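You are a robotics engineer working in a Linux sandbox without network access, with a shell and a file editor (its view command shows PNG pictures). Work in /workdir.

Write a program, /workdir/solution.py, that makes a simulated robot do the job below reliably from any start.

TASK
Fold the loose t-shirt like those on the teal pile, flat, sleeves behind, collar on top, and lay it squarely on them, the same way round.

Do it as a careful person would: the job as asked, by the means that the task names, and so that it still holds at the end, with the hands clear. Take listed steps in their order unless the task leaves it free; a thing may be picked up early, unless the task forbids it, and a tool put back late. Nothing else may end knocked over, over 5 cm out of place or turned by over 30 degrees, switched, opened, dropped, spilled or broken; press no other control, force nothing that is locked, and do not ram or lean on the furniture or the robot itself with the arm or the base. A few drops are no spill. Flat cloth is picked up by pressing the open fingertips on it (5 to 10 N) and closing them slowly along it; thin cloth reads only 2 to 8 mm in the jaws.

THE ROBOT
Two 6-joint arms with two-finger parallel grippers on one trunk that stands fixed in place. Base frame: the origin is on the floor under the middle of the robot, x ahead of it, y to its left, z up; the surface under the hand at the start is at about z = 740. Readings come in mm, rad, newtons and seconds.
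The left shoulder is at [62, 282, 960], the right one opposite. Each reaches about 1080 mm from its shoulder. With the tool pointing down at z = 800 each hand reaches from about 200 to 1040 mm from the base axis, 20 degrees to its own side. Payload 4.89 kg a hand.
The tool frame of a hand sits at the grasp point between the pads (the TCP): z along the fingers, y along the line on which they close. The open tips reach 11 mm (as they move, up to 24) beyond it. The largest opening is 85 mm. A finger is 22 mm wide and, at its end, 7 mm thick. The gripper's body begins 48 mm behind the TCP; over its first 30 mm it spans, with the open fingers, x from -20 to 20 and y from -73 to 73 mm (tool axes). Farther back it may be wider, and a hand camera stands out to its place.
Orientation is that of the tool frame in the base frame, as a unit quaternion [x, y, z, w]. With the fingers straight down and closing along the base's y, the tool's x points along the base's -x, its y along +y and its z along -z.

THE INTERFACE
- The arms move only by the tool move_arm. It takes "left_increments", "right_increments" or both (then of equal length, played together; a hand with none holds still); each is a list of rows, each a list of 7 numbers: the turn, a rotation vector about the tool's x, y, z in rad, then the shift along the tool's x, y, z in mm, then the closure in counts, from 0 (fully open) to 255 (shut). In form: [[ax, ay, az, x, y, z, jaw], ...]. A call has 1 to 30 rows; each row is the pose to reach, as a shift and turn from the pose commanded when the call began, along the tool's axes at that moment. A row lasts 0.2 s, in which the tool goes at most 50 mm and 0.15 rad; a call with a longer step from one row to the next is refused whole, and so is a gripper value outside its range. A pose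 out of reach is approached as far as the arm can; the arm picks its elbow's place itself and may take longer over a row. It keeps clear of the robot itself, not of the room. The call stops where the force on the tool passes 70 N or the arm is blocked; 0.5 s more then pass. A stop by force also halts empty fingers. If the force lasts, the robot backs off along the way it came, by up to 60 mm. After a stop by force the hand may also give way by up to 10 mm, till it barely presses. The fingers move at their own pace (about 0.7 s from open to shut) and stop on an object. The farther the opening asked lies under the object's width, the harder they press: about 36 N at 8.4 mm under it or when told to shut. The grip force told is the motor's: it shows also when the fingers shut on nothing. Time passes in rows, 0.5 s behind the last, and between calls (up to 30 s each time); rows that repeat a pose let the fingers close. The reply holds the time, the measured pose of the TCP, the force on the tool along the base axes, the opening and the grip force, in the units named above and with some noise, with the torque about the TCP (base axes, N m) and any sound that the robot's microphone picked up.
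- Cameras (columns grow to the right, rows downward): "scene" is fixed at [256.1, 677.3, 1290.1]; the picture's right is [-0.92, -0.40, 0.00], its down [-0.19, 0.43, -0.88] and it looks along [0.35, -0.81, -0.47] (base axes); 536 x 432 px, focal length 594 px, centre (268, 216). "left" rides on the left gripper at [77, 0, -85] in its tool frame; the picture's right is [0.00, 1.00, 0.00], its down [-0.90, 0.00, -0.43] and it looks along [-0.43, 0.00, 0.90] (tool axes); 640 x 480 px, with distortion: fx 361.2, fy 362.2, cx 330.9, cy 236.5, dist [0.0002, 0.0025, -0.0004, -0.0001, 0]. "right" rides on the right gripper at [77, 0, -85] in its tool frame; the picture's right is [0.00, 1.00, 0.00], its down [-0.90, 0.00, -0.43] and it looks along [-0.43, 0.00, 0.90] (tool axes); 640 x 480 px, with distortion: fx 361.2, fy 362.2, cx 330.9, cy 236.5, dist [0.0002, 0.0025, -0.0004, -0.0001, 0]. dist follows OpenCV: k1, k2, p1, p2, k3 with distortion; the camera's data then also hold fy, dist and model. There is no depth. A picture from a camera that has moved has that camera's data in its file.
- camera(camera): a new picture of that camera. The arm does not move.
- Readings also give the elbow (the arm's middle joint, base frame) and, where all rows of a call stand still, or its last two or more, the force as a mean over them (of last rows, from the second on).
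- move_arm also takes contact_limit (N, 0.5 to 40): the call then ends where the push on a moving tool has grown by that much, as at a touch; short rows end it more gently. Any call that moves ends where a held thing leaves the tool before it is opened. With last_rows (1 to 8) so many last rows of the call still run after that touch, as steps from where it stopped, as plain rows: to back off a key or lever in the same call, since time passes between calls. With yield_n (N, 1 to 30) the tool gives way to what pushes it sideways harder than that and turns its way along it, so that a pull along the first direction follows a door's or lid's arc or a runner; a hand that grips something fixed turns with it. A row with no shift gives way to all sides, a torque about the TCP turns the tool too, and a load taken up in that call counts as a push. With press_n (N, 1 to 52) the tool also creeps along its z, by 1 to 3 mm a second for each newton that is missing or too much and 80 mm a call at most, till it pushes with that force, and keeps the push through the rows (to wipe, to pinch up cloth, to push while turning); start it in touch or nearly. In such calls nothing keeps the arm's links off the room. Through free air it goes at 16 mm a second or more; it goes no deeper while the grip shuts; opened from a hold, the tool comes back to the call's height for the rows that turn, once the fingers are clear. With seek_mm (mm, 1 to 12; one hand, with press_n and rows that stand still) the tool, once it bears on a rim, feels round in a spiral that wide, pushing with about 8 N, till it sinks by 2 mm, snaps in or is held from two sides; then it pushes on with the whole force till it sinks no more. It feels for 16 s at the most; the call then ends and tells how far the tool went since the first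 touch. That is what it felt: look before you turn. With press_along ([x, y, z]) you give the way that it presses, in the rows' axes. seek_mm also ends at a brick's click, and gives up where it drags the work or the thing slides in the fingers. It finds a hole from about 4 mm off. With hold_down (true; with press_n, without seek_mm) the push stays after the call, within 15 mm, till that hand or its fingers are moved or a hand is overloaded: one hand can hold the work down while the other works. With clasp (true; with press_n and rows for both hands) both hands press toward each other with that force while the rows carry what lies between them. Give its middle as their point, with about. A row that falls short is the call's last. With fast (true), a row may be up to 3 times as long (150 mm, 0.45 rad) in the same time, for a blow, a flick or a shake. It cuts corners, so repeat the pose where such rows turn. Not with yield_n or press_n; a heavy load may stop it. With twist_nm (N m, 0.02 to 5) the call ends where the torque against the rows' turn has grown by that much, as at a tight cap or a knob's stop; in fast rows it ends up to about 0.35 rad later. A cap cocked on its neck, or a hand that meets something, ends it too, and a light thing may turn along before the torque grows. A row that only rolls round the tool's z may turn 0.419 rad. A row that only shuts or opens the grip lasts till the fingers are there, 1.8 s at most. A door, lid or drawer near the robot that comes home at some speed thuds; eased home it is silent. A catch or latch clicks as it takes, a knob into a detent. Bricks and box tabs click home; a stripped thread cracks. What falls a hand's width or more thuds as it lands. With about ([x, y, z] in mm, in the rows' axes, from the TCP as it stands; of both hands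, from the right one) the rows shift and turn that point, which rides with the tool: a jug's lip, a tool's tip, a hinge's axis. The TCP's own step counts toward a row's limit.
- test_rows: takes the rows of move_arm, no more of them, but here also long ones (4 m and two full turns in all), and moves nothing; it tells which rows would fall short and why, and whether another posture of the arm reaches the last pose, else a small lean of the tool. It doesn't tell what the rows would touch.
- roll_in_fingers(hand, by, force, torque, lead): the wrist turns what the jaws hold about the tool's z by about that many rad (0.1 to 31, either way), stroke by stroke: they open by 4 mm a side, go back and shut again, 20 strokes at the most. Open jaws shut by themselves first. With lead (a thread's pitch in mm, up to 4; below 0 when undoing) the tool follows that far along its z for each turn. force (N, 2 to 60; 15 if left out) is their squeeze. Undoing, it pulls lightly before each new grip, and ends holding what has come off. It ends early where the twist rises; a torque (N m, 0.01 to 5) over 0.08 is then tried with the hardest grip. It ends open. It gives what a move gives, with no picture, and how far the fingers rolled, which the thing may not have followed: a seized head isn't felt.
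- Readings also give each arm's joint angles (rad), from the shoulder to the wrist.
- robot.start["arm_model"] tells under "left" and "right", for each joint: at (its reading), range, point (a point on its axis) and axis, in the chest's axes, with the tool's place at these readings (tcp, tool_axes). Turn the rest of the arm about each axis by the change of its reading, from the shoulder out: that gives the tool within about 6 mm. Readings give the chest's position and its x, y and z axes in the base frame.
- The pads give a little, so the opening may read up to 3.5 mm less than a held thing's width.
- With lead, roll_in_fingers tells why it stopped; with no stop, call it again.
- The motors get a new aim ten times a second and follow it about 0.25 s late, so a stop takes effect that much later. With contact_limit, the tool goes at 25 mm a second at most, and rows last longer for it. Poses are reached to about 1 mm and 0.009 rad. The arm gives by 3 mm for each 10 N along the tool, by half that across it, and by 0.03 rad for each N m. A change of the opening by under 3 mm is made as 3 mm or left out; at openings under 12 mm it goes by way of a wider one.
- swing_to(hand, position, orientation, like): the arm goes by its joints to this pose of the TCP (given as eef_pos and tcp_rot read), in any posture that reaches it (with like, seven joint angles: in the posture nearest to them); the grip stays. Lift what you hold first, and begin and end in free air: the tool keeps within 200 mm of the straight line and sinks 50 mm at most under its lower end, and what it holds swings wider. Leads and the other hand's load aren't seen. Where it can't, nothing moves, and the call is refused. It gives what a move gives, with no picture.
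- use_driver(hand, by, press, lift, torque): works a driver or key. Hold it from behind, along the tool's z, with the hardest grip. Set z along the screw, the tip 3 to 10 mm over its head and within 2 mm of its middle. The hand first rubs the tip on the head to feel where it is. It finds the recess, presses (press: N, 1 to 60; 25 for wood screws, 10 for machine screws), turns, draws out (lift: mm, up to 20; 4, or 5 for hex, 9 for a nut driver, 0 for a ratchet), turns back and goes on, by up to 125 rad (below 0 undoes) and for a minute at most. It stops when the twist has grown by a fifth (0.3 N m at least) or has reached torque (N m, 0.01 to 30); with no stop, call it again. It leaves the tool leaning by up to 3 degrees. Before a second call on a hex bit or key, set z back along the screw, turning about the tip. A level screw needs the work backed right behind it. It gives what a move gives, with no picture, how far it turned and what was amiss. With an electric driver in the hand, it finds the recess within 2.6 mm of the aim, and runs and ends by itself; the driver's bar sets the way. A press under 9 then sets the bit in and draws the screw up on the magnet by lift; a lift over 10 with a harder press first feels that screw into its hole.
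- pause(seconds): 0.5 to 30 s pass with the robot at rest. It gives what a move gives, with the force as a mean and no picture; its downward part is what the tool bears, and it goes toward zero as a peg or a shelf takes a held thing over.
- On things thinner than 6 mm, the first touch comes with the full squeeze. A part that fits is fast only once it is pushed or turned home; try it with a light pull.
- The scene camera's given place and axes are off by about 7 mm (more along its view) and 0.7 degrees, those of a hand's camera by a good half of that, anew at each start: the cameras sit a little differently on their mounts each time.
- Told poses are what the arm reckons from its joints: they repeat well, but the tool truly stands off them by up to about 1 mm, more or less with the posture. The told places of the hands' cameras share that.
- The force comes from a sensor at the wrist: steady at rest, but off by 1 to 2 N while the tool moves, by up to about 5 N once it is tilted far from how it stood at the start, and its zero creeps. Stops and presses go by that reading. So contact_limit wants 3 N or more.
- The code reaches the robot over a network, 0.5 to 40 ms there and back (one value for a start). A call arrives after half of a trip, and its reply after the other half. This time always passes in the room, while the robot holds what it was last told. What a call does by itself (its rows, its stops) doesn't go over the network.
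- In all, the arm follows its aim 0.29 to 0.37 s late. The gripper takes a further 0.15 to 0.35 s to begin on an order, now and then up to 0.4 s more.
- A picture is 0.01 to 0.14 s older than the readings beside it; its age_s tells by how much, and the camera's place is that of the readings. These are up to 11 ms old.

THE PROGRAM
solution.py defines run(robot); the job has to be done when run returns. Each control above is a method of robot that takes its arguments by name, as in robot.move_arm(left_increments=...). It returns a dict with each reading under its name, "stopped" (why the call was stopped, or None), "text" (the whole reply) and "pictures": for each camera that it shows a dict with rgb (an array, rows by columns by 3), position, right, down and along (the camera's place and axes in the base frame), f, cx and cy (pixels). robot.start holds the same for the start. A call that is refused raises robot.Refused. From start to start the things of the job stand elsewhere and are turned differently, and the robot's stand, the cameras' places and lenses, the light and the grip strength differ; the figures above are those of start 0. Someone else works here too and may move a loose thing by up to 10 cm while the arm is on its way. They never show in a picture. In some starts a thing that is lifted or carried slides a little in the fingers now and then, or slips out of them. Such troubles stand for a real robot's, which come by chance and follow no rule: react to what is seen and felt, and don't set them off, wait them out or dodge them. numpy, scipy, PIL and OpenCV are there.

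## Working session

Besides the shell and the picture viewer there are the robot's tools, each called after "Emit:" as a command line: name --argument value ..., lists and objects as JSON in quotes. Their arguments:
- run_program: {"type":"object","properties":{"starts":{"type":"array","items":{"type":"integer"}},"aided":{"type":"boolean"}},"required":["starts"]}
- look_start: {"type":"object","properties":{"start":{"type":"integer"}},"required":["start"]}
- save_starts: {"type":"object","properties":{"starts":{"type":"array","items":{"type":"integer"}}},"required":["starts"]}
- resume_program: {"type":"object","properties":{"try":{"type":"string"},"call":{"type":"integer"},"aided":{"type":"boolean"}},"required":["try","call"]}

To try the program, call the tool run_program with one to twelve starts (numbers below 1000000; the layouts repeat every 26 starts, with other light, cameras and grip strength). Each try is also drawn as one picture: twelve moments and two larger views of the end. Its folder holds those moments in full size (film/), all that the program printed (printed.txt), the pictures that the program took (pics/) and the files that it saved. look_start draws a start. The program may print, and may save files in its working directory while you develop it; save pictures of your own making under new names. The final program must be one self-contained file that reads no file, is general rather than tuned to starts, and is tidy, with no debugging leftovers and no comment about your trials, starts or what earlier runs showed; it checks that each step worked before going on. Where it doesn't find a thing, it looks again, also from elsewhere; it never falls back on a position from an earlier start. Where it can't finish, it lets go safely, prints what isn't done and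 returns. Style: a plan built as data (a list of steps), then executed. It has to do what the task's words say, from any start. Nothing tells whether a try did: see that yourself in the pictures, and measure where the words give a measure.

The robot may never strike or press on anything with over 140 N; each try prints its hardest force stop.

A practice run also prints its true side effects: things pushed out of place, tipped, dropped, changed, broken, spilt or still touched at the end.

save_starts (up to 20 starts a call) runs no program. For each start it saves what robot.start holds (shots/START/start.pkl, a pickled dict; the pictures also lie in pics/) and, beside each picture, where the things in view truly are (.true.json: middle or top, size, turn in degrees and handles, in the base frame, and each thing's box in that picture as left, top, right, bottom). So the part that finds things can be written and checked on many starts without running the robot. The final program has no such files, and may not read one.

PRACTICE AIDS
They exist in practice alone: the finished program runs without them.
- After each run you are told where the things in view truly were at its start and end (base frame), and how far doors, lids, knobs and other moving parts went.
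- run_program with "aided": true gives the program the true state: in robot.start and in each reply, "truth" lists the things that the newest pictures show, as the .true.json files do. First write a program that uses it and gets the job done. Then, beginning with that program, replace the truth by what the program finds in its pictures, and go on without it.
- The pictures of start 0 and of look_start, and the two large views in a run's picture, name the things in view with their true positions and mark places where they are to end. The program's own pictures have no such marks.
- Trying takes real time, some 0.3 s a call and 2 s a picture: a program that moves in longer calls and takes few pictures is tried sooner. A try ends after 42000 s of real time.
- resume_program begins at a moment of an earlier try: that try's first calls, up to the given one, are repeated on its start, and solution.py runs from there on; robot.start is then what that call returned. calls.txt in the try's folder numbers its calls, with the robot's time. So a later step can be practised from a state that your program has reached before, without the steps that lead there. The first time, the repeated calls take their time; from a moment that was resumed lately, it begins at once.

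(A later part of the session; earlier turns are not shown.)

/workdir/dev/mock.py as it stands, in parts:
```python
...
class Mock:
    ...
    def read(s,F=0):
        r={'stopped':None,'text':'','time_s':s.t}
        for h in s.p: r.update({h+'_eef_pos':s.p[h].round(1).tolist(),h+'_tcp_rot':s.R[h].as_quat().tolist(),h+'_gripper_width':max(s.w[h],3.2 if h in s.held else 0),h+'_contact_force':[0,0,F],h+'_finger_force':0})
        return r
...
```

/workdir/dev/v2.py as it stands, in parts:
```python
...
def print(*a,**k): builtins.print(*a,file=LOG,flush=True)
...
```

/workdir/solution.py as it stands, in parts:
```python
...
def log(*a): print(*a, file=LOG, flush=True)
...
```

```bash
cd /workdir; cat dev/parts/a_geom.py dev/parts/b_see.py; cat dev/parts/z_dev.py dev/parts/z_var.py; cat dev/mk.sh; cat dev/measure.py
```

```text
"""Fold the loose t-shirt and lay it on the teal pile.

The shirt lies on its front. Both hands fold its sides in and then its collar end onto the
hem. They take the packet by its crease, draw it a quarter turn round on the table, change
ends, and carry it hanging to the pile, where they lay it down collar end first.
Lengths are in mm, angles in degrees and forces in N.
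"""
from collections import namedtuple
from itertools import product

import cv2
import numpy as np
from scipy.optimize import least_squares
from scipy.spatial.transform import Rotation

TABLE, OPEN = 740.0, 85.0
SIDE = {"left": 1, "right": -1}
UP = np.array([0.0, 0.0, 1.0])


class Unfinished(Exception):
    """The job can't go on."""


class NotSeen(Unfinished):
    """The pictures don't show what was looked for."""


class OutOfReach(Unfinished):
    """The arms can't make a move."""


# ---------------------------------------------------------------- geometry

def unit(angle):
    return np.array([np.cos(np.radians(angle)), np.sin(np.radians(angle))])


def bearing(vector):
    return np.degrees(np.arctan2(vector[1], vector[0]))


def wrap(angle):
    return (angle + 180) % 360 - 180


class Frame:
    """Axes on the table: u runs along the heading, v to its left, heights from the table."""

    def __init__(self, origin, yaw):
        self.origin, self.yaw = np.array(origin[:2], float), float(yaw)
        self.axes = np.array([unit(yaw), unit(yaw + 90)])

    def base(self, uv):
        return self.origin + np.asarray(uv, float) @ self.axes

    def local(self, xy):
        return (np.asarray(xy, float)[..., :2] - self.origin) @ self.axes.T

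    def __call__(self, u, v, height=0.0):
        return np.append(self.base((u, v)), TABLE + height)

    def direction(self, uv):
        return np.append(np.asarray(uv, float) @ self.axes, 0.0)


def tip_reach(opening):
    """How far the fingertips stand beyond the tool's point."""
    return 24 - 13 * (opening / OPEN) ** 2


def centroid(polygon):
    moments = cv2.moments(np.float32(polygon))
    return np.array([moments["m10"], moments["m01"]]) / moments["m00"]


def polygon_distance(points, polygon):
    """Distance of each point from a counter-clockwise polygon's edge, negative inside."""
    edges = np.roll(polygon, -1, 0) - polygon
    offsets = points[:, None] - polygon
    along = np.clip((offsets * edges).sum(-1) / (edges ** 2).sum(-1), 0, 1)
    gaps = np.linalg.norm(offsets - along[..., None] * edges, axis=-1)
    across = edges[:, 1] * offsets[..., 0] - edges[:, 0] * offsets[..., 1]
    above = offsets[..., 1] < 0
    crossings = (above != np.roll(above, -1, 1)) & (across * edges[:, 1] < 0)
    return gaps.min(1) * np.where(crossings.sum(1) % 2, -1, 1)


# ---------------------------------------------------------------- seeing

# Rough left half of a t-shirt's outline, u from the hem; the fit adapts it to the shirt seen.
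HEM, ARMPIT, CUFF_LOW, CUFF_TIP, SHOULDER, COLLAR, NECK_SIDE, NECK = range(8)
PATTERN = np.array([[0, 182], [295, 182], [280, 220], [384, 285],
                    [456, 160], [498, 52], [488, 32], [484, 0]], float)
FREE = np.ones(PATTERN.shape, bool)
FREE[HEM, 0] = FREE[NECK, 1] = FREE[NECK_SIDE, 1] = False
MOUNT_DOUBT = np.array([0.005, 0.005, 0.005, 3.0, 3.0, 4.0])    # rad and mm, camera axes


class View:
    """A hand camera's picture, sorted into cloth, bare table and the rest."""

    def __init__(self, hand, picture, reading, mounts):
        self.hand, self.mounts = hand, mounts
        self.told_place = np.array(picture["position"], float)
        self.told_axes = Rotation.from_matrix(
            np.array([picture["right"], picture["down"], picture["along"]], float).T)
        self.lens = np.array([[picture["f"], 0, picture["cx"]],
                              [0, picture.get("fy", picture["f"]), picture["cy"]], [0, 0, 1.0]])
        self.dist = np.array(picture.get("dist", np.zeros(5)), float)
        rgb = cv2.GaussianBlur(np.asarray(picture["rgb"], np.float32), (0, 0), 0.9)
        red, green, blue = np.moveaxis(rgb, -1, 0)
        total = rgb.sum(-1) + 25
        teal = ((green - red) / total > 0.07) & ((blue - green) / total < 0.09)
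        self.cloth = cv2.morphologyEx(teal.astype(np.uint8), cv2.MORPH_OPEN, np.ones((3, 3)))
        self.red = red
        cloth_green = np.median(green[teal]) if teal.sum() > 500 else 90
        self.bare = (~teal & (red > 0.85 * cloth_green)).astype(np.uint8)
        for side in (1, -1):
            cv2.fillConvexPoly(self.bare, self._finger(reading, side), 0)
        self.rays = self._rays(self._outline())

    def _finger(self, reading, side, margin=7):
        """The part of the picture in which a finger's light pad could pass for the table."""
        opening = reading[self.hand + "_gripper_width"]
        inner, tip = opening / 2 - margin, tip_reach(opening) + margin
        corners = [(x, side * y, z) for x in (-11 - margin, 11 + margin) for y, z in (
            (inner, tip), (inner + 7 + 2 * margin, tip), (inner, -48), (73 + margin, -48))]
        corners = Rotation.from_quat(reading[self.hand + "_tcp_rot"]).apply(corners)
        pixels = self.told_axes.inv().apply(
            corners + reading[self.hand + "_eef_pos"] - self.told_place) @ self.lens.T
        return cv2.convexHull(np.int32(pixels[:, :2] / pixels[:, 2:]))

    def _outline(self):
        """Pixels where cloth borders on bare table."""
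        contours, _ = cv2.findContours(cv2.dilate(self.cloth, np.ones((3, 3))),
                                       cv2.RETR_EXTERNAL, cv2.CHAIN_APPROX_NONE)
        found = [c[::4, 0] for c in contours if len(c) > 120]
        pixels = np.vstack(found) if found else np.zeros((0, 2), int)
        by_table = cv2.dilate(self.bare, np.ones((9, 9)))
        other = cv2.erode(1 - (self.cloth | self.bare), np.ones((7, 7)))
        good = by_table & (1 - cv2.dilate(other, np.ones((15, 15))))
        good[:4] = good[-4:] = good[:, :4] = good[:, -4:] = 0
        return pixels[good[pixels[:, 1], pixels[:, 0]] > 0]

    def _rays(self, pixels):
        if not len(pixels):
            return np.zeros((0, 3))
        flat = cv2.undistortPoints(pixels.reshape(-1, 1, 2).astype(float), self.lens, self.dist)
        return np.c_[flat[:, 0], np.ones(len(pixels))]

    def pose(self, mount=None):
        mount = self.mounts[self.hand] if mount is None else mount
        axes = self.told_axes * Rotation.from_rotvec(mount[:3])
        return self.told_place + self.told_axes.apply(mount[3:]), axes.as_matrix()

    def edge(self, height, mount=None, rays=None):
        """Where the cloth's outline lies, taken to be at this height."""
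        place, axes = self.pose(mount)
        rays = (self.rays if rays is None else rays) @ axes.T
        reach = (TABLE + height - place[2]) / np.minimum(rays[:, 2], -0.05)
        return place[:2] + rays[:, :2] * reach[:, None]

    def sample(self, image, xy, height):
        """The image's values at these places; 0 where they are out of sight."""
        place, axes = self.pose()
        seen = (xy - place[:2]) @ axes[:2] + (TABLE + height - place[2]) * axes[2]
        x, y = (np.clip(seen[..., i] / np.maximum(seen[..., 2], 1), -1.3, 1.3) for i in (0, 1))
        k1, k2, p1, p2, k3 = self.dist
        r = x * x + y * y
        radial = 1 + r * (k1 + r * (k2 + r * k3))
        x, y = (x * radial + 2 * p1 * x * y + p2 * (r + 2 * x * x),
                y * radial + 2 * p2 * x * y + p1 * (r + 2 * y * y))
        return cv2.remap(image, np.float32(self.lens[0, 0] * x + self.lens[0, 2]),
                         np.float32(self.lens[1, 1] * y + self.lens[1, 2]), cv2.INTER_NEAREST)

    def votes(self, xy, height):
        """+1 where it shows cloth, -1 where it shows the table, else 0."""
        return self.sample(np.float32(self.cloth) - self.bare, xy, height)


def grid(frame, u_range, v_range, step):
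    uv = np.stack(np.meshgrid(np.arange(*u_range, step), np.arange(*v_range, step),
                              indexing="ij"), -1).astype(float)
    return uv, frame.base(uv)


def outline(half):
    """The whole counter-clockwise outline that belongs to a left half."""
    return np.vstack([half[:-1] * [1, -1], half[::-1]])


def locate_shirt(views):
    """The frame in which the pattern covers most cloth and least table, and how well it fits."""
    step, radius = 8, 45
    _, xy = grid(Frame((0, 0), 0), (-100, 1400), (-1000, 1000), step)
    votes = np.sign(sum(view.votes(xy, 2) for view in views))
    middle = np.array([PATTERN[NECK, 0] / 2, 0])
    best = (-1, None)
    for yaw in range(-180, 180, 5):
        corners = Frame((0, 0), yaw).base(outline(PATTERN) - middle) / step + radius
        stamp = np.zeros((2 * radius + 1,) * 2, np.float32)
        cv2.fillPoly(stamp, [np.int32(np.round(corners[:, ::-1] * 8))], 1, shift=3)
        area = stamp.sum()
        stamp = 2 * stamp - cv2.dilate(stamp, np.ones((7, 7)))
        _, score, _, (col, row) = cv2.minMaxLoc(cv2.matchTemplate(votes, stamp, cv2.TM_CCORR))
        if score / area > best[0]:
            centre = Frame(xy[row + radius, col + radius], yaw)
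            best = (score / area, Frame(centre.base(-middle), yaw))
    return best[1], best[0]


def fit_shirt(views, frame, mounts):
    """Fit the shirt's place, its shape and both cameras' mounts to the outlines in all views."""
    def unpack(x):
        half = PATTERN.copy()
        half[FREE] += 3 * x[15:]
        return (Frame(frame.origin + 30 * x[:2], frame.yaw + 5 * x[2]), half,
                {"left": x[3:9] * MOUNT_DOUBT, "right": x[9:15] * MOUNT_DOUBT})

    def misses(x, rays):
        at, half, mount = unpack(x)
        points = np.vstack([v.edge(2, mount[v.hand], r) for v, r in zip(views, rays)])
        return polygon_distance(at.local(points), outline(half))

    x = np.zeros(15 + FREE.sum())
    for gate, count in ((30, 15), (9, len(x)), (4, len(x))):
        at, half, mount = unpack(x)
        rays = []
        for view in views:
            gap = polygon_distance(at.local(view.edge(2, mount[view.hand])), outline(half))
            near = view.rays[abs(gap) < gate]
            rays.append(near[::1 + len(near) // 100])
        x[:count] = least_squares(
            lambda y: np.r_[np.arcsinh(misses(np.r_[y, x[count:]], rays) / gate * 3) * gate / 6, y],
            x[:count], max_nfev=5).x
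    at, half, mount = unpack(x)
    mounts.update(mount)
    return at, half, float(np.sqrt(np.mean(misses(x, rays) ** 2)))


def refit(points, polygon, frame):
    """The frame moved so that the polygon, given in it, lies on the points near it."""
    x = np.zeros(3)

    def moved(y):
        return Frame(frame.origin + 10 * y[:2], frame.yaw + 2 * y[2])

    for gate in (40, 12, 4):
        near = points[abs(polygon_distance(moved(x).local(points), polygon)) < gate]
        x = least_squares(lambda y: np.r_[np.arcsinh(
            polygon_distance(moved(y).local(near), polygon) / gate * 3) * gate / 6, y / 3],
            x, max_nfev=6).x
    return moved(x)


class Patch:
    """The largest piece of cloth that the views show round a frame's origin."""

    STEP = 1.5

    def __init__(self, views, frame, height, radius=340, leave_out=None):
        _, xy = grid(frame, (-radius, radius), (-radius, radius), self.STEP)
        votes = np.array([view.votes(xy, height) for view in views])
        mask = np.uint8((votes > 0).any(0) & ~(votes < 0).any(0))
        if leave_out is not None:
            corners = [np.int32((frame.local(leave_out)[:, ::-1] + radius) / self.STEP)]
            cv2.polylines(cv2.fillPoly(mask, corners, 0), corners, True, 0, int(40 / self.STEP))
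        mask = cv2.morphologyEx(mask, cv2.MORPH_OPEN, np.ones((3, 3)))
        contours, _ = cv2.findContours(mask, cv2.RETR_EXTERNAL, cv2.CHAIN_APPROX_NONE)
        contour = max(contours, key=cv2.contourArea, default=None)
        if contour is None or cv2.contourArea(contour) * self.STEP ** 2 < 100 ** 2:
            raise NotSeen("there is no cloth in sight")
        inside = cv2.fillPoly(np.zeros_like(mask), [contour], 1) > 0
        self.points, self.bright = xy[inside], xy[inside & (votes < 0).any(0)]
        corners = cv2.approxPolyDP(contour, 1.0, True)[:, 0]
        self.polygon = xy[corners[:, 1], corners[:, 0]]

    def print_place(self):
        """The middle of the bright print on the chest."""
        if len(self.bright) < 50:
            raise NotSeen("the chest print is not in sight")
        return self.bright.mean(0)

    def span(self, frame, axis, at, width=4.0):
        """Lowest and highest coordinate along an axis, where the other coordinate is `at`."""
        points = frame.local(self.points)
        line = points[abs(points[:, 1 - axis] - at) < width / 2, axis]
        if not len(line):
            raise NotSeen("the cloth's edge is not in sight")
        return np.array([line.min() - self.STEP / 2, line.max() + self.STEP / 2])

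    def squared(self, near_yaw):
        """The frame in its middle and along its sides, its length and its width."""
        yaw = cv2.minAreaRect(np.float32(self.polygon))[2]
        frame = Frame(self.points.mean(0), near_yaw + (yaw - near_yaw + 45) % 90 - 45)
        length, width = np.ptp(frame.local(self.points), axis=0)
        stations = np.linspace(-0.36, 0.36, 9) * length
        sides = np.array([self.span(frame, 1, u) for u in stations])
        slope, offset = np.polyfit(stations, sides.mean(1), 1)
        frame = Frame(frame.base((0, offset)), frame.yaw + np.degrees(np.arctan(slope)))
        ends = np.array([self.span(frame, 0, v) for v in np.linspace(-0.35, 0.35, 15) * width])
        low, high = np.percentile(ends[:, 0], 25), np.percentile(ends[:, 1], 75)
        return (Frame(frame.base(((low + high) / 2, 0)), frame.yaw), high - low,
                float(np.median(np.ptp(sides, axis=1))))


def mismatch(views, polygon, place, height, slack=8):
    """The share of the cloth's rim round a place that no longer lies along the polygon."""
    xy = grid(Frame(place, 0), (-100, 100), (-100, 100), 4)[1]
    gaps = polygon_distance(xy.reshape(-1, 2), polygon).reshape(xy.shape[:2])
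    votes = np.sign(sum(view.votes(xy, height) for view in views))
    seen = (abs(gaps) > slack) & (abs(gaps) < slack + 12) & (votes != 0)
    return np.mean(votes[seen] * gaps[seen] > 0) if seen.sum() > 10 else 0.0


def top_height(views, frame):
    """The height at which two views of a pile's top agree best."""
    _, xy = grid(frame, (-90, 90), (-75, 75), 1.5)
    heights = np.arange(5, 160, 2.0)
    scores = [np.corrcoef(*(view.sample(view.red, xy, h).ravel() for view in views))[0, 1]
              for h in heights]
    return float(heights[np.nanargmax(scores)])



# ================================================================ development overlay
import os, re, time
START = int(re.search(r'start(\d+)', os.getcwd()).group(1))
LOG = open('log.txt', 'a')
np.set_printoptions(precision=1, suppress=True, linewidth=200)
def log(*a): print(*a, file=LOG, flush=True)
def state(arms, hands=SIDE):
    r = arms.reading
    return 't=%.1f ' % r['time_s'] + ' '.join(f"{h[0].upper()}{np.round(r[h+'_eef_pos'])} Fz{r[h+'_contact_force'][2]} w{r[h+'_gripper_width']} g{r[h+'_finger_force']}" for h in hands) + ' ' + str(r['stopped'] or '')
_init = View.__init__
def init(s, hand, picture, *a): _init(s, hand, picture, *a); s.rgb = picture['rgb']
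View.__init__ = init
_follow = Arms.follow
def follow(s, paths, press=None):
    ok = _follow(s, paths, press)
    if not ok or press or any(p[-1].opening == 0 for p in paths.values()): log('  ', 'press' if press else 'move', len(next(iter(paths.values()))), '' if ok else 'NOT ARRIVED ' + s.reading['text'][:200].replace('\n', ' '), state(s, paths))
    return ok
Arms.follow = follow
def can_follow(s, paths):
    try: t = s.robot.test_rows(**s._rows(paths))['text']
    except s.robot.Refused as e: t = 'short: refused ' + str(e)
    if 'short' in t: log('   no:', t[:140].replace('\n', ' '))
    return 'short' not in t
Arms.can_follow = can_follow
_mis = mismatch
def mismatch(*a, **k):
    m = _mis(*a, **k); log('   mismatch %.2f' % m, *(['pile', '%.2f' % _mis(*a, slack=8), '%.2f' % _mis(*a, slack=4)] if k else [])); return m
def save(name, view, frame, u, v, height):
    _, xy = grid(frame, u, v, 1.0); im = view.sample(view.rgb, xy, height)[::-1, ::-1, ::-1]
    im = np.clip(im * (150 / max(np.percentile(im[..., 1], 30), 60)) ** .7, 0, 255).astype(np.uint8); cv2.imwrite(name + '.png', im)
def true(job, frame):
    if not job.robot.start.get('truth'): return
    for t in job.robot.camera(camera='right').get('truth') or []:
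        f = lambda p: np.r_[frame.local(p[:2]), p[2] - 740].round().astype(int).tolist()
        if 'own_corners' in t: log('   TRUE own', [f(p) for p in t['own_corners']], 'neck', f(t['neck']), 'top', t['top_z'] - 740, 'box', [f(p)[:2] for p in t['corners']], 'open', t.get('lies_open'))
        elif t['centre'][2] > 760 and job.pile and frame is job.pile.frame: log('   TRUE pile', f(t['centre']), round(wrap(t['yaw'] + 90 - frame.yaw), 1))
LOOKS, VIEWS = [0], [None]
_views = Job.views
def views(s, *a): VIEWS[0] = _views(s, *a); return VIEWS[0]
Job.views = views
def looked(plain, flat):
    def look(s, *a):
        try: plain(s, *a)
        finally:
            LOOKS[0] += 1; u = 245 if flat else 0; r = 280 if flat else 170
            save('look%d' % LOOKS[0], VIEWS[0][0], s.frame, (u - r, u + r), (-160, 160), 10 if flat else 20); true(s, s.frame)
            try: log('   sides', *[s.patch.span(s.frame, 1, u + k) for k in ((-220, -110, 0, 100, 190) if flat else (-80, 0, 80))], 'ends', *[s.patch.span(s.frame, 0, v) for v in (80, 52, 0, -52, -80)], 'at', s.frame.origin, round(s.frame.yaw, 1))
            except NotSeen: log('   not seen')
    return look
Job.look_at_length = looked(Job.look_at_length, True); Job.look_at_packet = looked(Job.look_at_packet, False)
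_stack = Job.plan_stack
def plan_stack(s, *a):
    r = _stack(s, *a); log('   # far', r[2][0][4:], 'near', r[2][-1][4:]); return r
Job.plan_stack = plan_stack
_turn = Job.plan_turn
def plan_turn(s, *a):
    r = _turn(s, *a); log('   # turn', r[0][:2].round(), '->', r[-1][:4].round()); return r
Job.plan_turn = plan_turn
def traced(name, step):
    def go(job, *a):
        t0 = time.time(); log(name, state(job.arms, ()))
        try: step(job, *a)
        except Unfinished as e: log('   # STOP', e); raise
        finally:
            if name.startswith('check'): save('end', VIEWS[0][0], job.pile.frame, (-170, 170), (-160, 160), job.pile.height + 22); true(job, job.pile.frame)
        if name == 'find the shirt': log('  ', job.frame.origin, round(job.frame.yaw, 1), job.half.ravel()); true(job, job.frame)
        if name == 'find the pile': log('  ', job.pile.frame.origin, round(job.pile.frame.yaw, 1), np.array(job.pile[1:4])); true(job, job.pile.frame)
        log('   real %.0f' % (time.time() - t0))
    return go
PLAN = [(n, traced(n, s), a) for n, s, a in PLAN]
_pinch = Job.pinch
PINCHES = [0]
def pinch(s, pinches, thickness, press):
    ok = _pinch(s, pinches, thickness, press); PINCHES[0] += 1; ims = []
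    for view in VIEWS[0]:
        p = pinches[view.hand]; at = Frame(s.frame.base(p.edge), s.frame.yaw + p.outward)
        _, xy = grid(at, (-80, 40), (-60, 60), .5); im = view.sample(view.rgb, xy, thickness / 2 + 1)[::-1, ::-1, ::-1]
        im = np.clip(im * (130 / np.percentile(im[..., 1], 40)), 0, 255).astype(np.uint8).copy()
        for a, b in ((p.inset - 7, p.inset), (p.inset + p.opening, p.inset + p.opening + 7)): cv2.rectangle(im, (98, int(80 + 2 * a)), (142, int(80 + 2 * b)), (0, 0, 255), 1)
        cv2.putText(im, '%s %.1f' % (view.hand[0], s.arms.opening(view.hand)), (3, 14), 0, .5, (0, 0, 255), 1); ims.append(im)
    cv2.imwrite('pinch%d.png' % PINCHES[0], np.vstack(ims)); return ok
Job.pinch = pinch
V = START % 12
CUFF_JAWS = [(24, 7), (27, 5)][(V // 2) % 2]
SHOULDER_JAWS, SHOULDER_DIP = [((42, 6), 6), ((38, 8), 7), ((36, 6), 7)][V % 3]
COLLAR_SLACK = -16
FAR_STANCES = [(lean, tilt, 10) for lean, tilt in ((10, 15), (22, 15), (25, 22), (32, 15), (42, 15), (30, 34), (53, 15), (45, 34), (65, 18), (60, 40), (70, 48))]
log('variant', CUFF_JAWS, SHOULDER_JAWS, SHOULDER_DIP)
cd /workdir/dev/parts; cat a_geom.py b_see.py c_move.py d_job.py $@ > /workdir/solution.py
"""measure.py RUN: outline of the laid shirt in the top pile shirt's true end frame, from the last picture.
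Needs dev/ends_RUN.txt: start  shirt_mid_x y  neck_x y  pile_x y yaw"""
import sys,glob,json,cv2,numpy as np
run=sys.argv[1]; g={}; exec(open('/workdir/dev/parts/a_geom.py').read()+open('/workdir/dev/parts/b_see.py').read(),g)
Frame,View,grid=g['Frame'],g['View'],g['grid']; ims=[]
for l in open(f'/workdir/dev/ends_{run}.txt'):
    s,mx,my,nx,ny,px,py,yaw=map(float,l.split()); d=f'/workdir/runs/{run}_start{int(s)}'
    f=sorted(glob.glob(d+'/pics/*_right.png'))[-1]; p=json.load(open(f[:-4]+'.json')); p['rgb']=cv2.imread(f)[...,::-1]
    View._finger=lambda *a:np.zeros((3,1,2),np.int32); v=View('right',p,None,{'right':np.zeros(6)}); F=Frame((px,py),yaw+90)
    # the camera's mount error is taken from the pile's own first picture
    uv,xy=grid(F,(-170,170),(-160,160),1.0); m=np.uint8(v.votes(xy,55)>0); m=cv2.morphologyEx(m,cv2.MORPH_OPEN,np.ones((3,3)))
    c=max(cv2.findContours(m,cv2.RETR_EXTERNAL,cv2.CHAIN_APPROX_NONE)[0],key=cv2.contourArea); q=uv[c[:,0,1],c[:,0,0]]
    (cu,cv_),(a,b),ang=cv2.minAreaRect(np.float32(q)); ang2=(ang+45)%90-45
    if abs(ang2-ang)%180>45: a,b=b,a
    print(int(s),'u %4d %4d v %4d %4d'%(q[:,0].min(),q[:,0].max(),q[:,1].min(),q[:,1].max()),' rect %d x %d turn %4.1f fill %.2f'%(a,b,ang2,cv2.contourArea(c)/a/b),' true mid',F.local((mx,my)).round(),'neck',F.local((nx,ny)).round())
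    im=v.sample(np.ascontiguousarray(p['rgb']),xy,55)[::-1,::-1,::-1]; im=np.clip(im*(150/max(np.percentile(im[...,1],30),60))**.7,0,255).astype(np.uint8).copy()
    cv2.rectangle(im,(160-107,170-122),(160+107,170+122),(0,255,255),1); cv2.rectangle(im,(160-122,170-137),(160+122,170+137),(0,0,255),1); cv2.putText(im,str(int(s)),(3,334),0,.5,(0,0,255),1); ims.append(im)
while len(ims)%4: ims.append(0*ims[0])
cv2.imwrite('/workdir/dev/t.png',np.vstack([np.hstack(ims[i:i+4]) for i in range(0,len(ims),4)]))
```

```bash
cd /workdir; ls runs; ls runs/025* | head -40; cat dev/three.py; cat dev/cuffs.py; cat dev/pick.py
```

```text
003_start2
004_start0
005_start0
006_start12
006_start38
006_start64
006_start90
007_start0
007_start1
007_start10
007_start11
007_start2
007_start3
007_start4
007_start5
007_start6
007_start7
007_start8
007_start9
008_start0
009_start12
009_start13
009_start14
009_start15
009_start16
009_start17
009_start18
009_start19
009_start20
009_start21
009_start22
009_start23
010_start0
010_start1
010_start10
010_start11
010_start2
010_start3
010_start4
010_start5
010_start6
010_start7
010_start8
010_start9
011_start100
011_start101
011_start102
011_start103
011_start104
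011_start105
011_start106
011_start107
011_start96
011_start97
011_start98
011_start99
012_start108
012_start109
012_start110
012_start112
012_start113
012_start114
012_start115
012_start116
012_start117
012_start118
012_start119
012_start159
013_start0
014_start202
014_start230
014_start233
014_start237
014_start241
014_start244
014_start264
014_start283
014_start284
014_start318
014_start323
014_start351
015_start0
016_start387
016_start398
016_start436
016_start440
016_start444
016_start453
016_start454
016_start475
016_start481
016_start497
016_start498
016_start503
017_start520
017_start521
017_start522
017_start523
017_start525
017_start528
017_start529
017_start531
017_start533
017_start535
017_start537
017_start541
018_start546
018_start548
018_start549
018_start551
018_start561
018_start572
018_start575
018_start577
018_start598
018_start601
018_start603
018_start619
019_start627
019_start629
019_start631
019_start639
019_start653
019_start660
019_start662
019_start671
019_start676
019_start679
019_start681
019_start682
020_start627
020_start629
020_start631
020_start639
020_start653
020_start660
020_start662
020_start671
020_start676
020_start679
020_start681
020_start682
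021_start714
021_start734
021_start742
021_start757
021_start759
021_start767
021_start787
021_start801
021_start816
021_start821
021_start832
021_start836
022_start862
022_start868
022_start876
022_start894
022_start902
022_start913
022_start939
022_start944
022_start965
022_start991
022_start993
022_start995
023_start230
023_start233
023_start533
023_start662
023_start676
023_start862
023_start868
023_start993
024_start230
024_start233
024_start444
024_start521
024_start523
024_start533
024_start577
024_start662
024_start676
024_start862
024_start868
024_start894
025_start1001
025_start1015
025_start1033
025_start1042
025_start1050
025_start1080
025_start1082
025_start1088
025_start1096
025_start1101
025_start1103
025_start1143
runs/025_start1001:
calls.txt
end.png
film
film.png
log.txt
look1.png
look2.png
look3.png
look4.png
pics
pinch1.png
pinch2.png
pinch3.png
pinch4.png
pinch5.png
printed.txt
solution.py

runs/025_start1015:
calls.txt
end.png
film
film.png
log.txt
look1.png
look2.png
look3.png
look4.png
pics
pinch1.png
pinch2.png
pinch3.png
pinch4.png
pinch5.png
printed.txt
solution.py

runs/025_start1033:
calls.txt
import cv2,numpy as np,glob,sys,re
run=sys.argv[1]; S=sys.argv[2:]; rows=[]
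for part in (S[:6],S[6:]):
    for k in range(3):
        r=[]
        for s in part:
            d=f'/workdir/runs/{run}_start{s}'; fs=sorted(glob.glob(d+'/look?.png')); flat=[f for f in fs if cv2.imread(f).shape[0]>340]; pk=[f for f in fs if f not in flat]
            im=cv2.imread((flat[-1],pk[0] if pk else '',d+'/end.png')[k])
            if im is None: im=np.zeros((340,320,3),np.uint8)
            if k==2: im=im[::-1,::-1].copy()
            im=np.vstack([im[20:250],im[470:540]]) if k==0 else im[25:-25]
            im=cv2.resize(im[:,15:-15],None,fx=.72,fy=.72,interpolation=cv2.INTER_AREA); cv2.putText(im,s+(' strip',' half',' end')[k],(3,12),0,.45,(0,0,255),1); r.append(im)
        rows.append(np.hstack(r))
cv2.imwrite('/workdir/dev/t.png',np.vstack(rows))
for s in S:
    L=open(f'/workdir/runs/{run}_start{s}/log.txt').read(); T=re.findall(r'neck (\[.*?\]) top (\d+).*box (.*) open',L); a,b=L.split('fold the collar')
    w=re.findall(r'w(\d\.\d) ',b.split('turn the')[0])[-2:]; sd=re.findall(r'sides (.*) ends',a)[-1]; sd=' '.join('%.0f/%.0f'%tuple(map(float,p.split())) for p in re.findall(r'\[([^\]]*)\]',sd)[::2])
    print(s,sd,'|',*w,'|',*(['tops',[int(t[1]) for t in T[1:]],'neck',T[-3][0],T[-1][0],T[-1][2].replace(', ',',')] if T else []),len(re.findall('press 6',L)),*re.findall(r'STOP.*',L))
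import re,sys,glob
for run in sys.argv[1:]:
    for f in sorted(glob.glob(f'/workdir/runs/{run}_start*/log.txt')):
        L=open(f).read(); out=[]
        for name in ('fold the left side','fold the right side'):
            if name not in L: continue
            b=L.split(name)[1].split('real')[0]
            ws=[re.findall(r' w(\d+\.\d) g(\S+)',l) for l in b.split('\n') if re.match(r'\s+(press 6|move)',l)]
            top=re.findall(r'top (\d+)',b)
            out.append(' '.join(w[0][0] for w in ws)+' g'+ws[-1][0][1]+' top '+(top[-1] if top else '?'))
        print(f.split('/')[-2],' | '.join(o.ljust(28) for o in out))
# pick.py base layouts... : start numbers with these layouts, one for each variant (START % 12)
import sys
base=int(sys.argv[1]); L=list(map(int,sys.argv[2:])); free=list(range(12)); out=[]
for l in L:
    v=next(v for v in free if v%2==l%2); free.remove(v)
    out.append(next(s for s in range(base,base+160) if s%26==l and s%12==v))
print(out)
```

```bash
cd /workdir; python3 dev/three.py 025 1001 1015 1033 1042 1050 1080 1082 1088 1096 1101 1103 1143; python3 dev/three.py 022 862 868 876 894 902 913 939 944 965 991 993 995 ; cat runs/025_start1143/log.txt | cut -c1-260
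```

```text
1001 -99/104 -108/103 -98/98 | 5.3 5.9 | tops [7, 20, 30, 35, 33, 75] neck [-116, -5, 2] [107, 5, 49] [[-119,-100],[110,-104],[99,103],[-117,101]] 5
1015 -108/102 -113/104 -101/98 | 6.4 6.1 | tops [7, 21, 28, 39, 34, 76] neck [-119, 4, 2] [103, 0, 52] [[-120,-102],[90,-109],[99,107],[-122,104]] 5
1033 -108/98 -112/102 -102/97 | 4.8 6.0 | tops [7, 27, 26, 37, 35, 76] neck [-116, -2, 4] [102, 0, 54] [[-120,-99],[106,-102],[108,98],[-121,102]] 5
1042 -104/104 -110/100 -98/89 | 4.8 6.3 | tops [8, 29, 31, 53, 42, 80] neck [-75, 3, 16] [111, 4, 49] [[-116,-100],[109,-109],[120,104],[-113,103]] 5
1050 -106/98 -104/98 -98/88 | 4.1 3.5 | tops [7, 27, 28, 40, 38, 76] neck [-116, -9, 7] [99, 14, 54] [[-113,-101],[95,-120],[84,113],[-118,99]] 5
1080 -103/95 -101/102 -91/101 | 4.4 4.4 | tops [7, 20, 25, 42, 34, 74] neck [-118, -18, 10] [108, 20, 58] [[-120,93],[-112,-97],[115,-93],[113,102]] 5
1082 -116/91 -117/99 -103/98 | 5.9 4.8 | tops [7, 21, 22, 42, 36, 76] neck [-117, -7, 8] [107, 7, 49] [[-116,104],[-119,-96],[106,-111],[117,97]] 5
1088 -108/98 -113/103 -102/100 | 4.8 4.4 | tops [8, 24, 27, 38, 38, 75] neck [-115, 4, 6] [98, -8, 53] [[-115,95],[-121,-102],[107,-108],[123,95]] 5
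1096 -111/96 -109/101 -104/97 | 4.8 5.1 | tops [7, 19, 21, 35, 34, 75] neck [-119, 2, 2] [98, -10, 49] [[-130,101],[-130,-100],[93,-107],[90,94]] 5
1101 -101/92 -97/99 -67/98 | 4.5 2.0 | tops [7, 21, 28, 47, 48, 74] neck [-74, 10, 22] [93, 19, 48] [[-127,96],[-119,-93],[114,-96],[101,117]] 5
1103 -105/99 -105/101 -90/98 | 4.4 3.9 | tops [9, 19, 29, 37, 32, 73] neck [-118, -8, 5] [110, 12, 55] [[-114,104],[-115,-98],[115,-101],[111,97]] 5
1143 -104/106 -108/107 -98/100 | 4.8 4.8 | tops [7, 31, 27, 39, 35, 78] neck [-118, -8, 7] [102, -13, 49] [[-125,-98],[99,-121],[106,96],[-120,99]] 5 STOP the shirt does not lie squarely on the pile
862 -105/103 -111/105 -102/100 | 6.0 6.0 | tops [7, 19, 39, 41, 38, 73] neck [-116, 5, 2] [88, -6, 49] [[-133,103],[-137,-104],[88,-103],[90,100]] 5
868 -106/102 -111/102 -103/98 | 4.4 3.5 | tops [7, 19, 25, 41, 36, 82] neck [-121, 2, 2] [-650, 27, 51] [[-684,267],[-753,67],[-539,11],[-493,208]] 5 STOP the shirt is not in sight
876 -108/94 -110/100 -97/98 | 6.0 4.8 | tops [7, 33, 29, 44, 36, 74] neck [-118, -7, 3] [104, 4, 50] [[-118,-97],[104,-114],[110,94],[-116,102]] 5
894 -101/111 -109/110 -99/102 | 5.2 5.2 | tops [7, 23, 27, 39, 32, 75] neck [-120, -2, 2] [96, 3, 50] [[-125,-105],[90,-117],[86,105],[-116,102]] 5
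902 -96/102 -101/104 -95/100 | 5.8 2.6 | tops [7, 19, 24, 36, 35, 77] neck [-119, -5, 6] [103, 7, 57] [[-118,-96],[96,-94],[114,101],[-112,101]] 5
913 -107/97 -113/93 -103/86 | 3.6 4.4 | tops [7, 22, 22, 36, 33, 74] neck [-112, 10, 6] [99, 4, 57] [[-109,-99],[108,-111],[83,113],[-114,98]] 5
939 -106/100 -111/102 -99/100 | 5.0 4.7 | tops [7, 21, 27, 34, 32, 75] neck [-117, 0, 7] [100, 2, 48] [[-110,-104],[116,-110],[119,99],[-117,100]] 5
944 -107/100 -110/102 -100/96 | 4.9 4.9 | tops [7, 18, 30, 38, 33, 75] neck [-117, 5, -2] [106, -3, 52] [[-121,-99],[101,-113],[107,85],[-118,100]] 6
965 -99/105 -104/107 -102/102 | 6.3 4.0 | tops [7, 23, 29, 35, 34, 79] neck [-116, -1, 5] [89, 9, 51] [[-121,-100],[106,-107],[104,96],[-120,98]] 5
991 -101/106 -110/105 -100/101 | 5.1 3.1 | tops [7, 20, 26, 36, 35, 74] neck [-118, 3, 5] [102, -6, 50] [[-119,-101],[104,-108],[93,103],[-119,100]] 5
993 -106/100 -109/100 -98/86 | 4.0 5.7 | tops [7, 26, 36, 36, 33, 74] neck [-113, 13, 5] [99, -5, 49] [[-121,98],[-124,-101],[98,-116],[105,103]] 5
995 -108/99 -109/100 -94/88 | 3.8 3.5 | tops [7, 25, 30, 40, 37, 77] neck [-108, 8, 8] [100, 5, 49] [[-121,-100],[111,-108],[104,101],[-120,98]] 5
find the shirt t=0.0  
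   [248.6 -52. ] 8.5 [  0.  182.1 295.  182.9 280.3 220.7 384.6 285.9 455.8 163.2 499.4  51.1 490.3  32.  486.1   0. ]
   TRUE own [[1, -182, 2], [2, 183, 2], [389, 274, 3], [387, -275, 3]] neck [486, -1, 2] top 7.0 box [[2, 183], [1, -182], [387, -275], [389, 274]] open 1.0
   real 22
find the pile t=5.9  
   [ 402.8 -458.4] 0.1 [238.8 211.6  36. ]
   TRUE own [[-126, 227, 2], [-178, 588, 2], [191, 734, 3], [270, 191, 3]] neck [327, 477, 2] top 7.0 box [[-178, 588], [-126, 227], [270, 191], [191, 734]] open 1.0
   TRUE pile [0, 1, 31] -0.1
   real 20
fold the left side in t=11.9  
   mismatch 0.00
   mismatch 0.00
   press 3  t=20.0 L[568. 247. 766.] Fz7.6 w26.0 g0.6 R[247. 111. 766.] Fz6.5 w27.6 g0.2 
   press 6  t=21.8 L[575. 238. 766.] Fz7.9 w4.4 g5.6 R[248.  99. 766.] Fz4.4 w4.4 g9.8 
   move 3  t=23.1 L[581. 201. 831.] Fz-0.7 w4.4 g5.2 R[250.  84. 788.] Fz-0.4 w4.0 g9.7 
   move 9  t=25.5 L[612.  -9. 780.] Fz0.4 w4.0 g4.2 R[262.  16. 781.] Fz-0.5 w4.0 g9.8 
   TRUE own [[1, -181, 2], [6, 40, 18], [398, -30, 7], [389, -275, 2]] neck [485, 0, 2] top 31.0 box [[2, 104], [1, -181], [389, -275], [478, 92]] open 0.81
   sides [-181.6  103.4] [-180.2  103.3] [-180.3  106.2] [-259.9  104.6] [-200.    98.5] ends [ -2.7 486.3] [ -1.2 495.3] [  3.2 483.2] [  3.2 498.2] [  3.1 486.1] at [246. -48.] 8.5
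   real 691
fold the right side in t=32.9  
   mismatch 0.00
   mismatch 0.00
   press 3  t=39.4 R[ 640. -240.  766.] Fz7.6 w26.0 g1.0 L[ 292. -204.  765.] Fz7.9 w27.9 g0.9 
   press 6  t=41.2 R[ 644. -230.  767.] Fz6.2 w4.8 g6.2 L[ 290. -192.  766.] Fz5.9 w4.0 g3.5 
   move 3  t=43.1 R[ 636. -193.  830.] Fz-0.7 w4.8 g5.3 L[ 288. -178.  789.] Fz-0.3 w2.3 g29.6 
   move 9  t=45.5 R[607.  17. 785.] Fz0.7 w4.4 g5.3 L[ 277. -109.  785.] Fz-0.2 w2.3 g30.2 
   TRUE own [[5, -46, 18], [7, 42, 18], [400, -21, 6], [376, 60, 19]] neck [485, -1, 2] top 27.0 box [[4, 105], [4, -104], [478, -96], [480, 92]] open 0.56
   sides [-103.8  106.2] [-109.5  105. ] [-107.6  106.9] [-101.3  107.2] [-98. 100.] ends [  0.1 487.6] [  0.2 496.7] [  4.8 483.3] [  0.5 495.5] [  2.1 486.6] at [244.7 -52.6] 8.3
   real 667
fold the collar end onto the hem t=53.0  
   no: left hand would fall short: row 23, 24 (row 23: the arm would meet the robot's body; short by 16.0 mm and 0.0 rad; another posture of the ar
   mismatch 0.00
   mismatch 0.00
   press 3  t=57.9 L[687.  96. 765.] Fz7.6 w41.2 g1.3 R[713. -62. 766.] Fz8.6 w40.8 g1.1 
   press 6  t=60.3 L[671.  93. 767.] Fz4.9 w6.4 g14.0 R[694. -65. 768.] Fz8.5 w6.8 g11.4 
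   move 3  t=61.6 L[701.  99. 774.] Fz0.1 w6.0 g13.0 R[727. -60. 774.] Fz1.3 w6.4 g10.0 
   move 18  t=65.8 L[302.  35. 789.] Fz0.4 w4.8 g29.5 R[ 328. -123.  789.] Fz0.1 w4.8 g29.9 
   TRUE own [[-105, -41, 17], [-99, 38, 10], [-16, 8, 5], [29, -85, 9]] neck [-118, -8, 7] top 39.0 box [[-104, 106], [-110, -103], [113, -102], [112, 102]] open 0.28
   sides [-104.   104.6] [-106.7  104.9] [-108.   108.6] ends [-118.9  112.4] [-125.3  116.6] [-115.2  120.3] [-121.4  120.8] [-112.   120.8] at [390.2 -31.8] 9.5
   real 756
turn the folded shirt t=71.9  
   # turn [480. -17.] -> [436. 218.  18. 102.]
   mismatch 0.00
   mismatch 0.01
   press 3  t=76.3 L[475.  58. 772.] Fz2.4 w38.4 g0.8 R[500. -90. 771.] Fz5.5 w38.0 g0.4 
   press 3  t=77.5 L[475.  58. 771.] Fz5.0 w38.4 g0.4 R[500. -90. 771.] Fz6.9 w38.4 g0.6 
   press 6  t=80.6 L[459.  56. 772.] Fz6.7 w7.2 g25.2 R[483. -93. 772.] Fz8.3 w7.5 g26.8 
   move 2  t=81.7 L[458.  56. 793.] Fz-0.9 w7.2 g24.7 R[483. -93. 794.] Fz-1.3 w7.2 g26.2 
   move 21  t=86.5 L[362. 202. 783.] Fz-0.1 w6.8 g23.9 R[510. 234. 782.] Fz0.6 w6.8 g24.9 
   TRUE own [[-103, -43, 16], [-96, 36, 10], [-15, 7, 5], [31, -84, 9]] neck [-113, -8, 7] top 35.0 box [[111, 102], [-102, 106], [-107, -104], [116, -100]] open 0.27
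   sides [-105.   105.4] [-105.9  105.1] [-102.4  103.6] ends [-120.2  116.7] [-121.7  117. ] [-108.8  120.2] [-115.8  116.7] [-110.8  116.1] at [454.7 130.9] 102.6
   real 980
lay the shirt on the pile t=92.8  
   mismatch 0.00 pile 0.00 0.00
   mismatch 0.00 pile 0.00 0.00
   no: left hand would fall short: row 19, 20 (row 19: the arm would meet the other arm; short by 15.0 mm and 0.0 rad; another posture of the arm r
   no: left hand would fall short: row 23, 24 (row 23: the arm would meet the other arm; short by 10.0 mm and 0.0 rad; another posture of the arm r
   no: left hand would fall short: row 23, 24 (row 23: the arm would meet the other arm; short by 10.0 mm and 0.0 rad; another posture of the arm r
   no: left hand would fall short: row 24, 25 (row 24: the arm would meet the other arm; short by 17.0 mm and 0.0 rad; another posture of the arm r
   # far [10. 15. 10.] near [-24.  10.  10.]
   mismatch 0.00
   mismatch 0.00
   press 3  t=103.0 L[506. 242. 771.] Fz3.7 w38.4 g0.4 R[361. 209. 772.] Fz2.6 w38.7 g1.1 
   press 3  t=104.2 L[506. 242. 770.] Fz5.8 w38.4 g0.5 R[361. 210. 771.] Fz5.0 w38.7 g0.8 
   press 6  t=106.8 L[511. 225. 772.] Fz8.4 w7.5 g27.7 R[364. 193. 772.] Fz7.0 w7.5 g26.8 
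   move 2  t=107.8 L[511. 226. 794.] Fz-0.2 w7.2 g27.3 R[363. 193. 793.] Fz-0.2 w7.2 g27.0 
   move 11  t=110.7 L[ 524.  167. 1050.] Fz-0.8 w7.2 g27.5 R[ 376.  135. 1050.] Fz-1.0 w7.2 g26.7 
   move 27  t=116.7 L[ 543. -380. 1048.] Fz-0.8 w6.8 g26.1 R[ 542. -534. 1049.] Fz-0.4 w6.8 g25.2 
   move 14  t=120.3 L[ 318. -382.  819.] Fz2.2 w6.8 g26.0 R[ 318. -535.  818.] Fz2.4 w6.4 g24.5 
   real 1271
check that it lies squarely t=124.2  
   # STOP the shirt does not lie squarely on the pile
   TRUE own [[98, 35, 57], [106, -72, 54], [33, -21, 46], [-28, 78, 50]] neck [102, -13, 49] top 78.0 box [[-125, -98], [99, -121], [106, 96], [-120, 99]] open 0.29
   TRUE pile [0, 1, 31] -0.1[ WARN:0@0.706] global loadsave.cpp:275 findDecoder imread_('/workdir/runs/022_start868/end.png'): can't open/read file: check file path/integrity
```

View /workdir/runs/025_start1001/film.png

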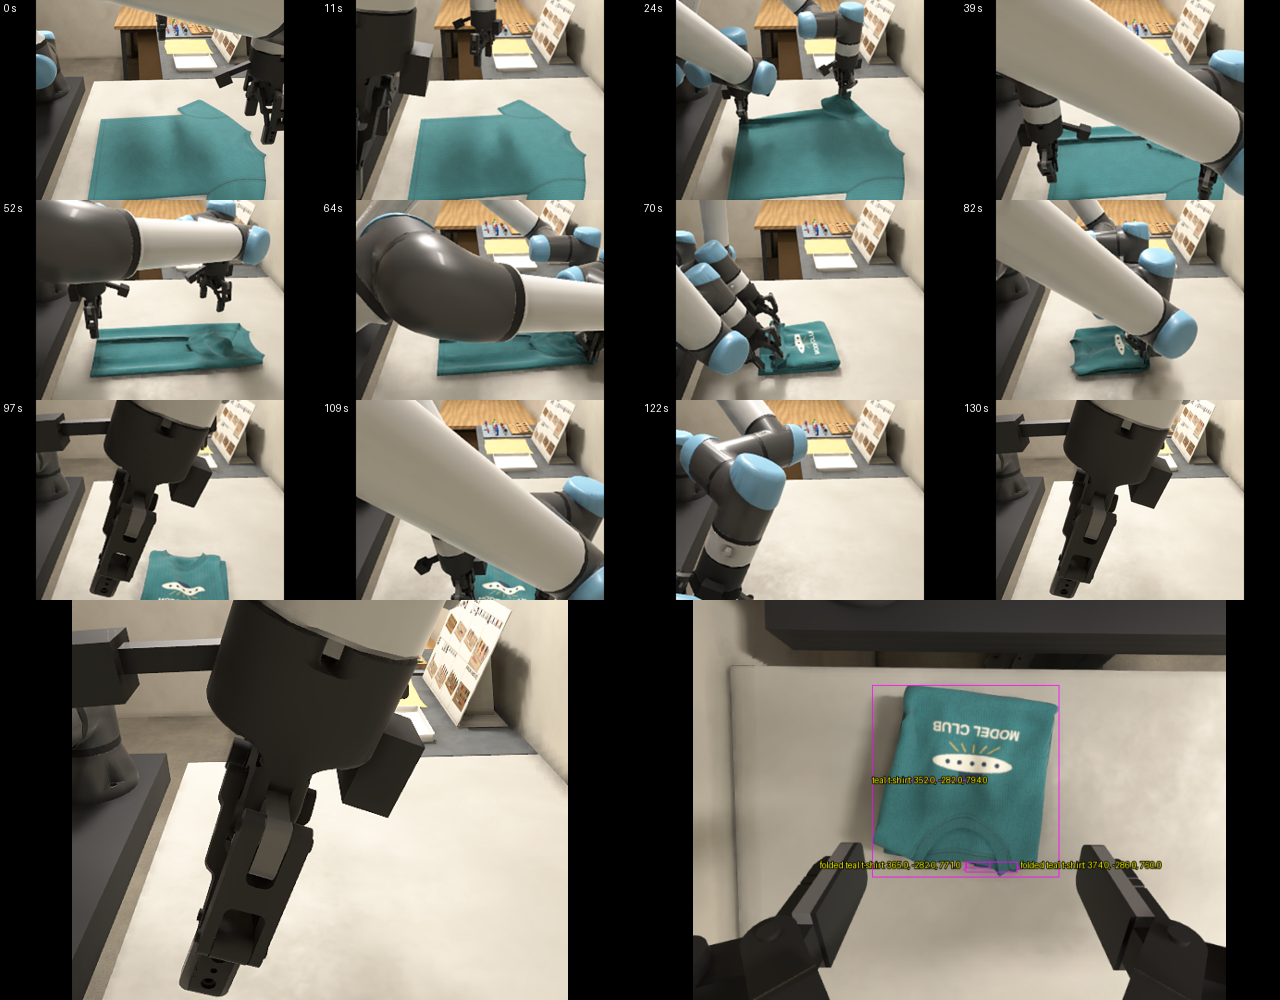

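```bash
cd /workdir; cat > dev/drag.py <<'E'
import re,sys,glob
for run in sys.argv[1:]:
    for f in sorted(glob.glob(f'/workdir/runs/{run}_start*/log.txt')):
        L=open(f).read(); out=[]
        for k,name in ((2,'fold the left side'),(3,'fold the right side')):
            if name not in L: continue
            b=L.split(name)[1].split('real')[0]
            ws=[re.findall(r'([LR])\[[^\]]*\] Fz\S+ w(\d+\.\d) g(\S+)',l) for l in b.split('\n') if re.match(r'\s+(press 6|move)',l)]
            T=re.findall(r'TRUE own (\[\[.*?\]\]) neck.*top (\d+)',b)
            if not T: continue
            c=eval(T[-1][0]); sd=re.findall(r'sides (.*) ends',b)[-1]; sd=[list(map(float,p.split())) for p in re.findall(r'\[([^\]]*)\]',sd)]
            out.append('%s %s g%s tip %s top %s edge %.0f %.0f'%(ws[-1][0][0],' '.join(w[0][1] for w in ws[-3:]),ws[-1][0][2],c[k],T[-1][1],sd[-2][3-k],sd[-1][3-k]))
        v=re.findall(r'variant (.*)',L)
        print(f.split('/')[-2],' | '.join(o.ljust(62) for o in out),*v)
E
python3 dev/drag.py 022 025; grep -n "CUFF_STROKE" runs/02[0125]_start*/solution.py | awk -F: '{print substr($1,6,3), $3,$4}' | sort | uniq -c
```

```text
022_start862 L 4.3 4.3 4.1 g6.0 tip [379, -54, 11] top 19 edge 103 99       | R 4.3 4.3 4.1 g4.4 tip [399, 20, 27] top 39 edge -107 -102     (27, 5) (38, 8) 7
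022_start868 L 4.4 4.4 4.0 g7.5 tip [378, -62, 12] top 19 edge 100 100      | R 2.9 2.9 2.4 g40.8 tip [380, 45, 14] top 25 edge -108 -103    (24, 7) (38, 8) 7
022_start876 L 3.2 2.8 2.8 g40.7 tip [388, -47, 7] top 33 edge 103 100      | R 2.4 2.4 2.4 g40.9 tip [378, 55, 12] top 29 edge -104 -97     (24, 7) (42, 6) 6
022_start894 L 3.6 3.6 3.2 g26.1 tip [379, -50, 13] top 23 edge 106 102     | R 3.6 3.2 2.8 g36.0 tip [382, 50, 13] top 27 edge -103 -99     (27, 5) (42, 6) 6
022_start902 L 5.1 5.1 4.8 g2.7 tip [377, -53, 15] top 19 edge 103 100      | R 3.8 3.5 3.5 g23.1 tip [381, 73, 15] top 24 edge -98 -95      (27, 5) (36, 6) 7
022_start913 L 3.2 3.2 2.9 g45.1 tip [361, -79, 16] top 22 edge 89 87       | R 2.9 2.3 2.3 g45.1 tip [379, 51, 15] top 22 edge -107 -103    (24, 7) (38, 8) 7
022_start939 L 4.0 4.0 3.6 g20.5 tip [390, -46, 12] top 21 edge 102 100     | R 3.6 3.6 3.2 g20.9 tip [381, 45, 15] top 27 edge -107 -99     (27, 5) (42, 6) 6
022_start944 L 3.2 2.9 2.9 g15.3 tip [372, -61, 8] top 18 edge 101 97       | L 3.5 3.2 2.9 g37.0 tip [389, 46, 13] top 30 edge -105 -100    (24, 7) (36, 6) 7
022_start965 L 3.6 3.1 2.7 g24.5 tip [389, -45, 9] top 23 edge 105 100      | R 5.2 3.6 3.6 g24.9 tip [392, 48, 11] top 29 edge -102 -102    (24, 7) (36, 6) 7
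022_start991 L 4.7 4.7 3.1 g32.5 tip [384, -50, 8] top 20 edge 102 101      | R 4.7 3.1 2.7 g32.7 tip [386, 41, 17] top 26 edge -107 -100    (27, 5) (38, 8) 7
022_start993 L 3.1 3.1 2.7 g28.4 tip [388, -38, 6] top 26 edge 92 86        | R 3.6 3.6 3.1 g9.3 tip [389, 30, 16] top 36 edge -105 -98      (24, 7) (42, 6) 6
022_start995 L 3.1 3.1 2.8 g37.6 tip [385, -43, 5] top 25 edge 94 88        | R 2.8 2.8 2.8 g37.6 tip [392, 26, 9] top 30 edge -100 -94      (27, 5) (36, 6) 7
025_start1001 L 4.4 4.4 4.4 g7.3 tip [383, -54, 8] top 20 edge 101 98        | R 4.4 4.4 4.0 g7.2 tip [386, 48, 12] top 30 edge -106 -98     
025_start1015 L 5.1 5.1 3.5 g27.4 tip [372, -56, 14] top 21 edge 102 98      | R 3.5 3.2 3.2 g27.8 tip [390, 43, 14] top 28 edge -108 -101   
025_start1033 L 2.7 2.4 2.4 g34.1 tip [366, -56, 13] top 27 edge 102 98      | R 4.8 4.4 4.4 g4.9 tip [383, 50, 14] top 26 edge -107 -102    
025_start1042 L 4.1 3.7 3.7 g20.5 tip [389, -45, 5] top 29 edge 95 89        | L 5.2 4.8 4.4 g2.9 tip [384, 48, 14] top 31 edge -104 -98     
025_start1050 L 4.9 2.3 2.3 g34.1 tip [390, -45, 6] top 27 edge 94 89        | R 3.5 3.2 2.9 g32.1 tip [376, 63, 14] top 28 edge -99 -98     
025_start1080 L 3.2 2.8 2.8 g31.2 tip [380, -50, 6] top 20 edge 103 100      | R 4.4 4.0 4.0 g10.7 tip [367, 72, 19] top 25 edge -97 -91     
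025_start1082 L 3.5 3.5 3.3 g34.8 tip [378, -51, 13] top 21 edge 103 100     | R 4.4 4.0 2.4 g34.9 tip [381, 48, 9] top 22 edge -108 -103    
025_start1088 L 4.8 4.8 4.4 g5.1 tip [385, -49, 10] top 24 edge 103 102      | R 3.3 2.9 2.9 g40.1 tip [384, 40, 16] top 27 edge -109 -102   
025_start1096 L 4.0 3.6 3.6 g6.7 tip [372, -57, 14] top 19 edge 102 100      | R 4.8 4.4 4.0 g5.3 tip [383, 56, 14] top 21 edge -109 -104    
025_start1101 L 4.0 2.5 2.5 g31.8 tip [372, -54, 11] top 21 edge 104 100     | L 4.5 4.5 4.5 g4.7 tip [326, 98, 19] top 28 edge -86 -67      
025_start1103 L 3.1 2.9 2.9 g36.0 tip [378, -54, 10] top 19 edge 101 98      | R 4.4 4.4 3.9 g6.5 tip [389, 35, 10] top 29 edge -98 -90      
025_start1143 L 4.4 4.4 4.0 g4.2 tip [398, -30, 7] top 31 edge 105 98        | R 4.8 4.8 4.4 g5.3 tip [376, 60, 19] top 27 edge -101 -98     
     12 020                                            (CUFF_STROKE, HEM_STROKE)) 
     12 020 CUFF_STROKE, HEM_STROKE = [((40, 60, 19), None), ((40, 60, 19), (40, 55, 15)), ((46, 70, 15), None)][V] 
     12 020 CUFF_STROKE, HEM_STROKE, SHOULDER_STROKE = (40, 60, 19), None, (50, 75, 22) 
     12 020 log('variant', CUFF_STROKE, HEM_STROKE) 
     12 021                                            (CUFF_STROKE, HEM_STROKE)) 
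     12 021 CUFF_STROKE, HEM_STROKE, SHOULDER_STROKE = (46, 70, 15), (40, 55, 15), (50, 75, 22) 
     12 022                                            (CUFF_STROKE, HEM_STROKE)) 
     12 022 CUFF_STROKE, HEM_STROKE, SHOULDER_STROKE = (46, 70, 15), (40, 55, 15), (50, 75, 22) 
     12 025                                            (CUFF_STROKE, HEM_STROKE)) 
     12 025 CUFF_STROKE, HEM_STROKE, SHOULDER_STROKE = (46, 70, 15), (40, 55, 15), (50, 75, 22) 
```

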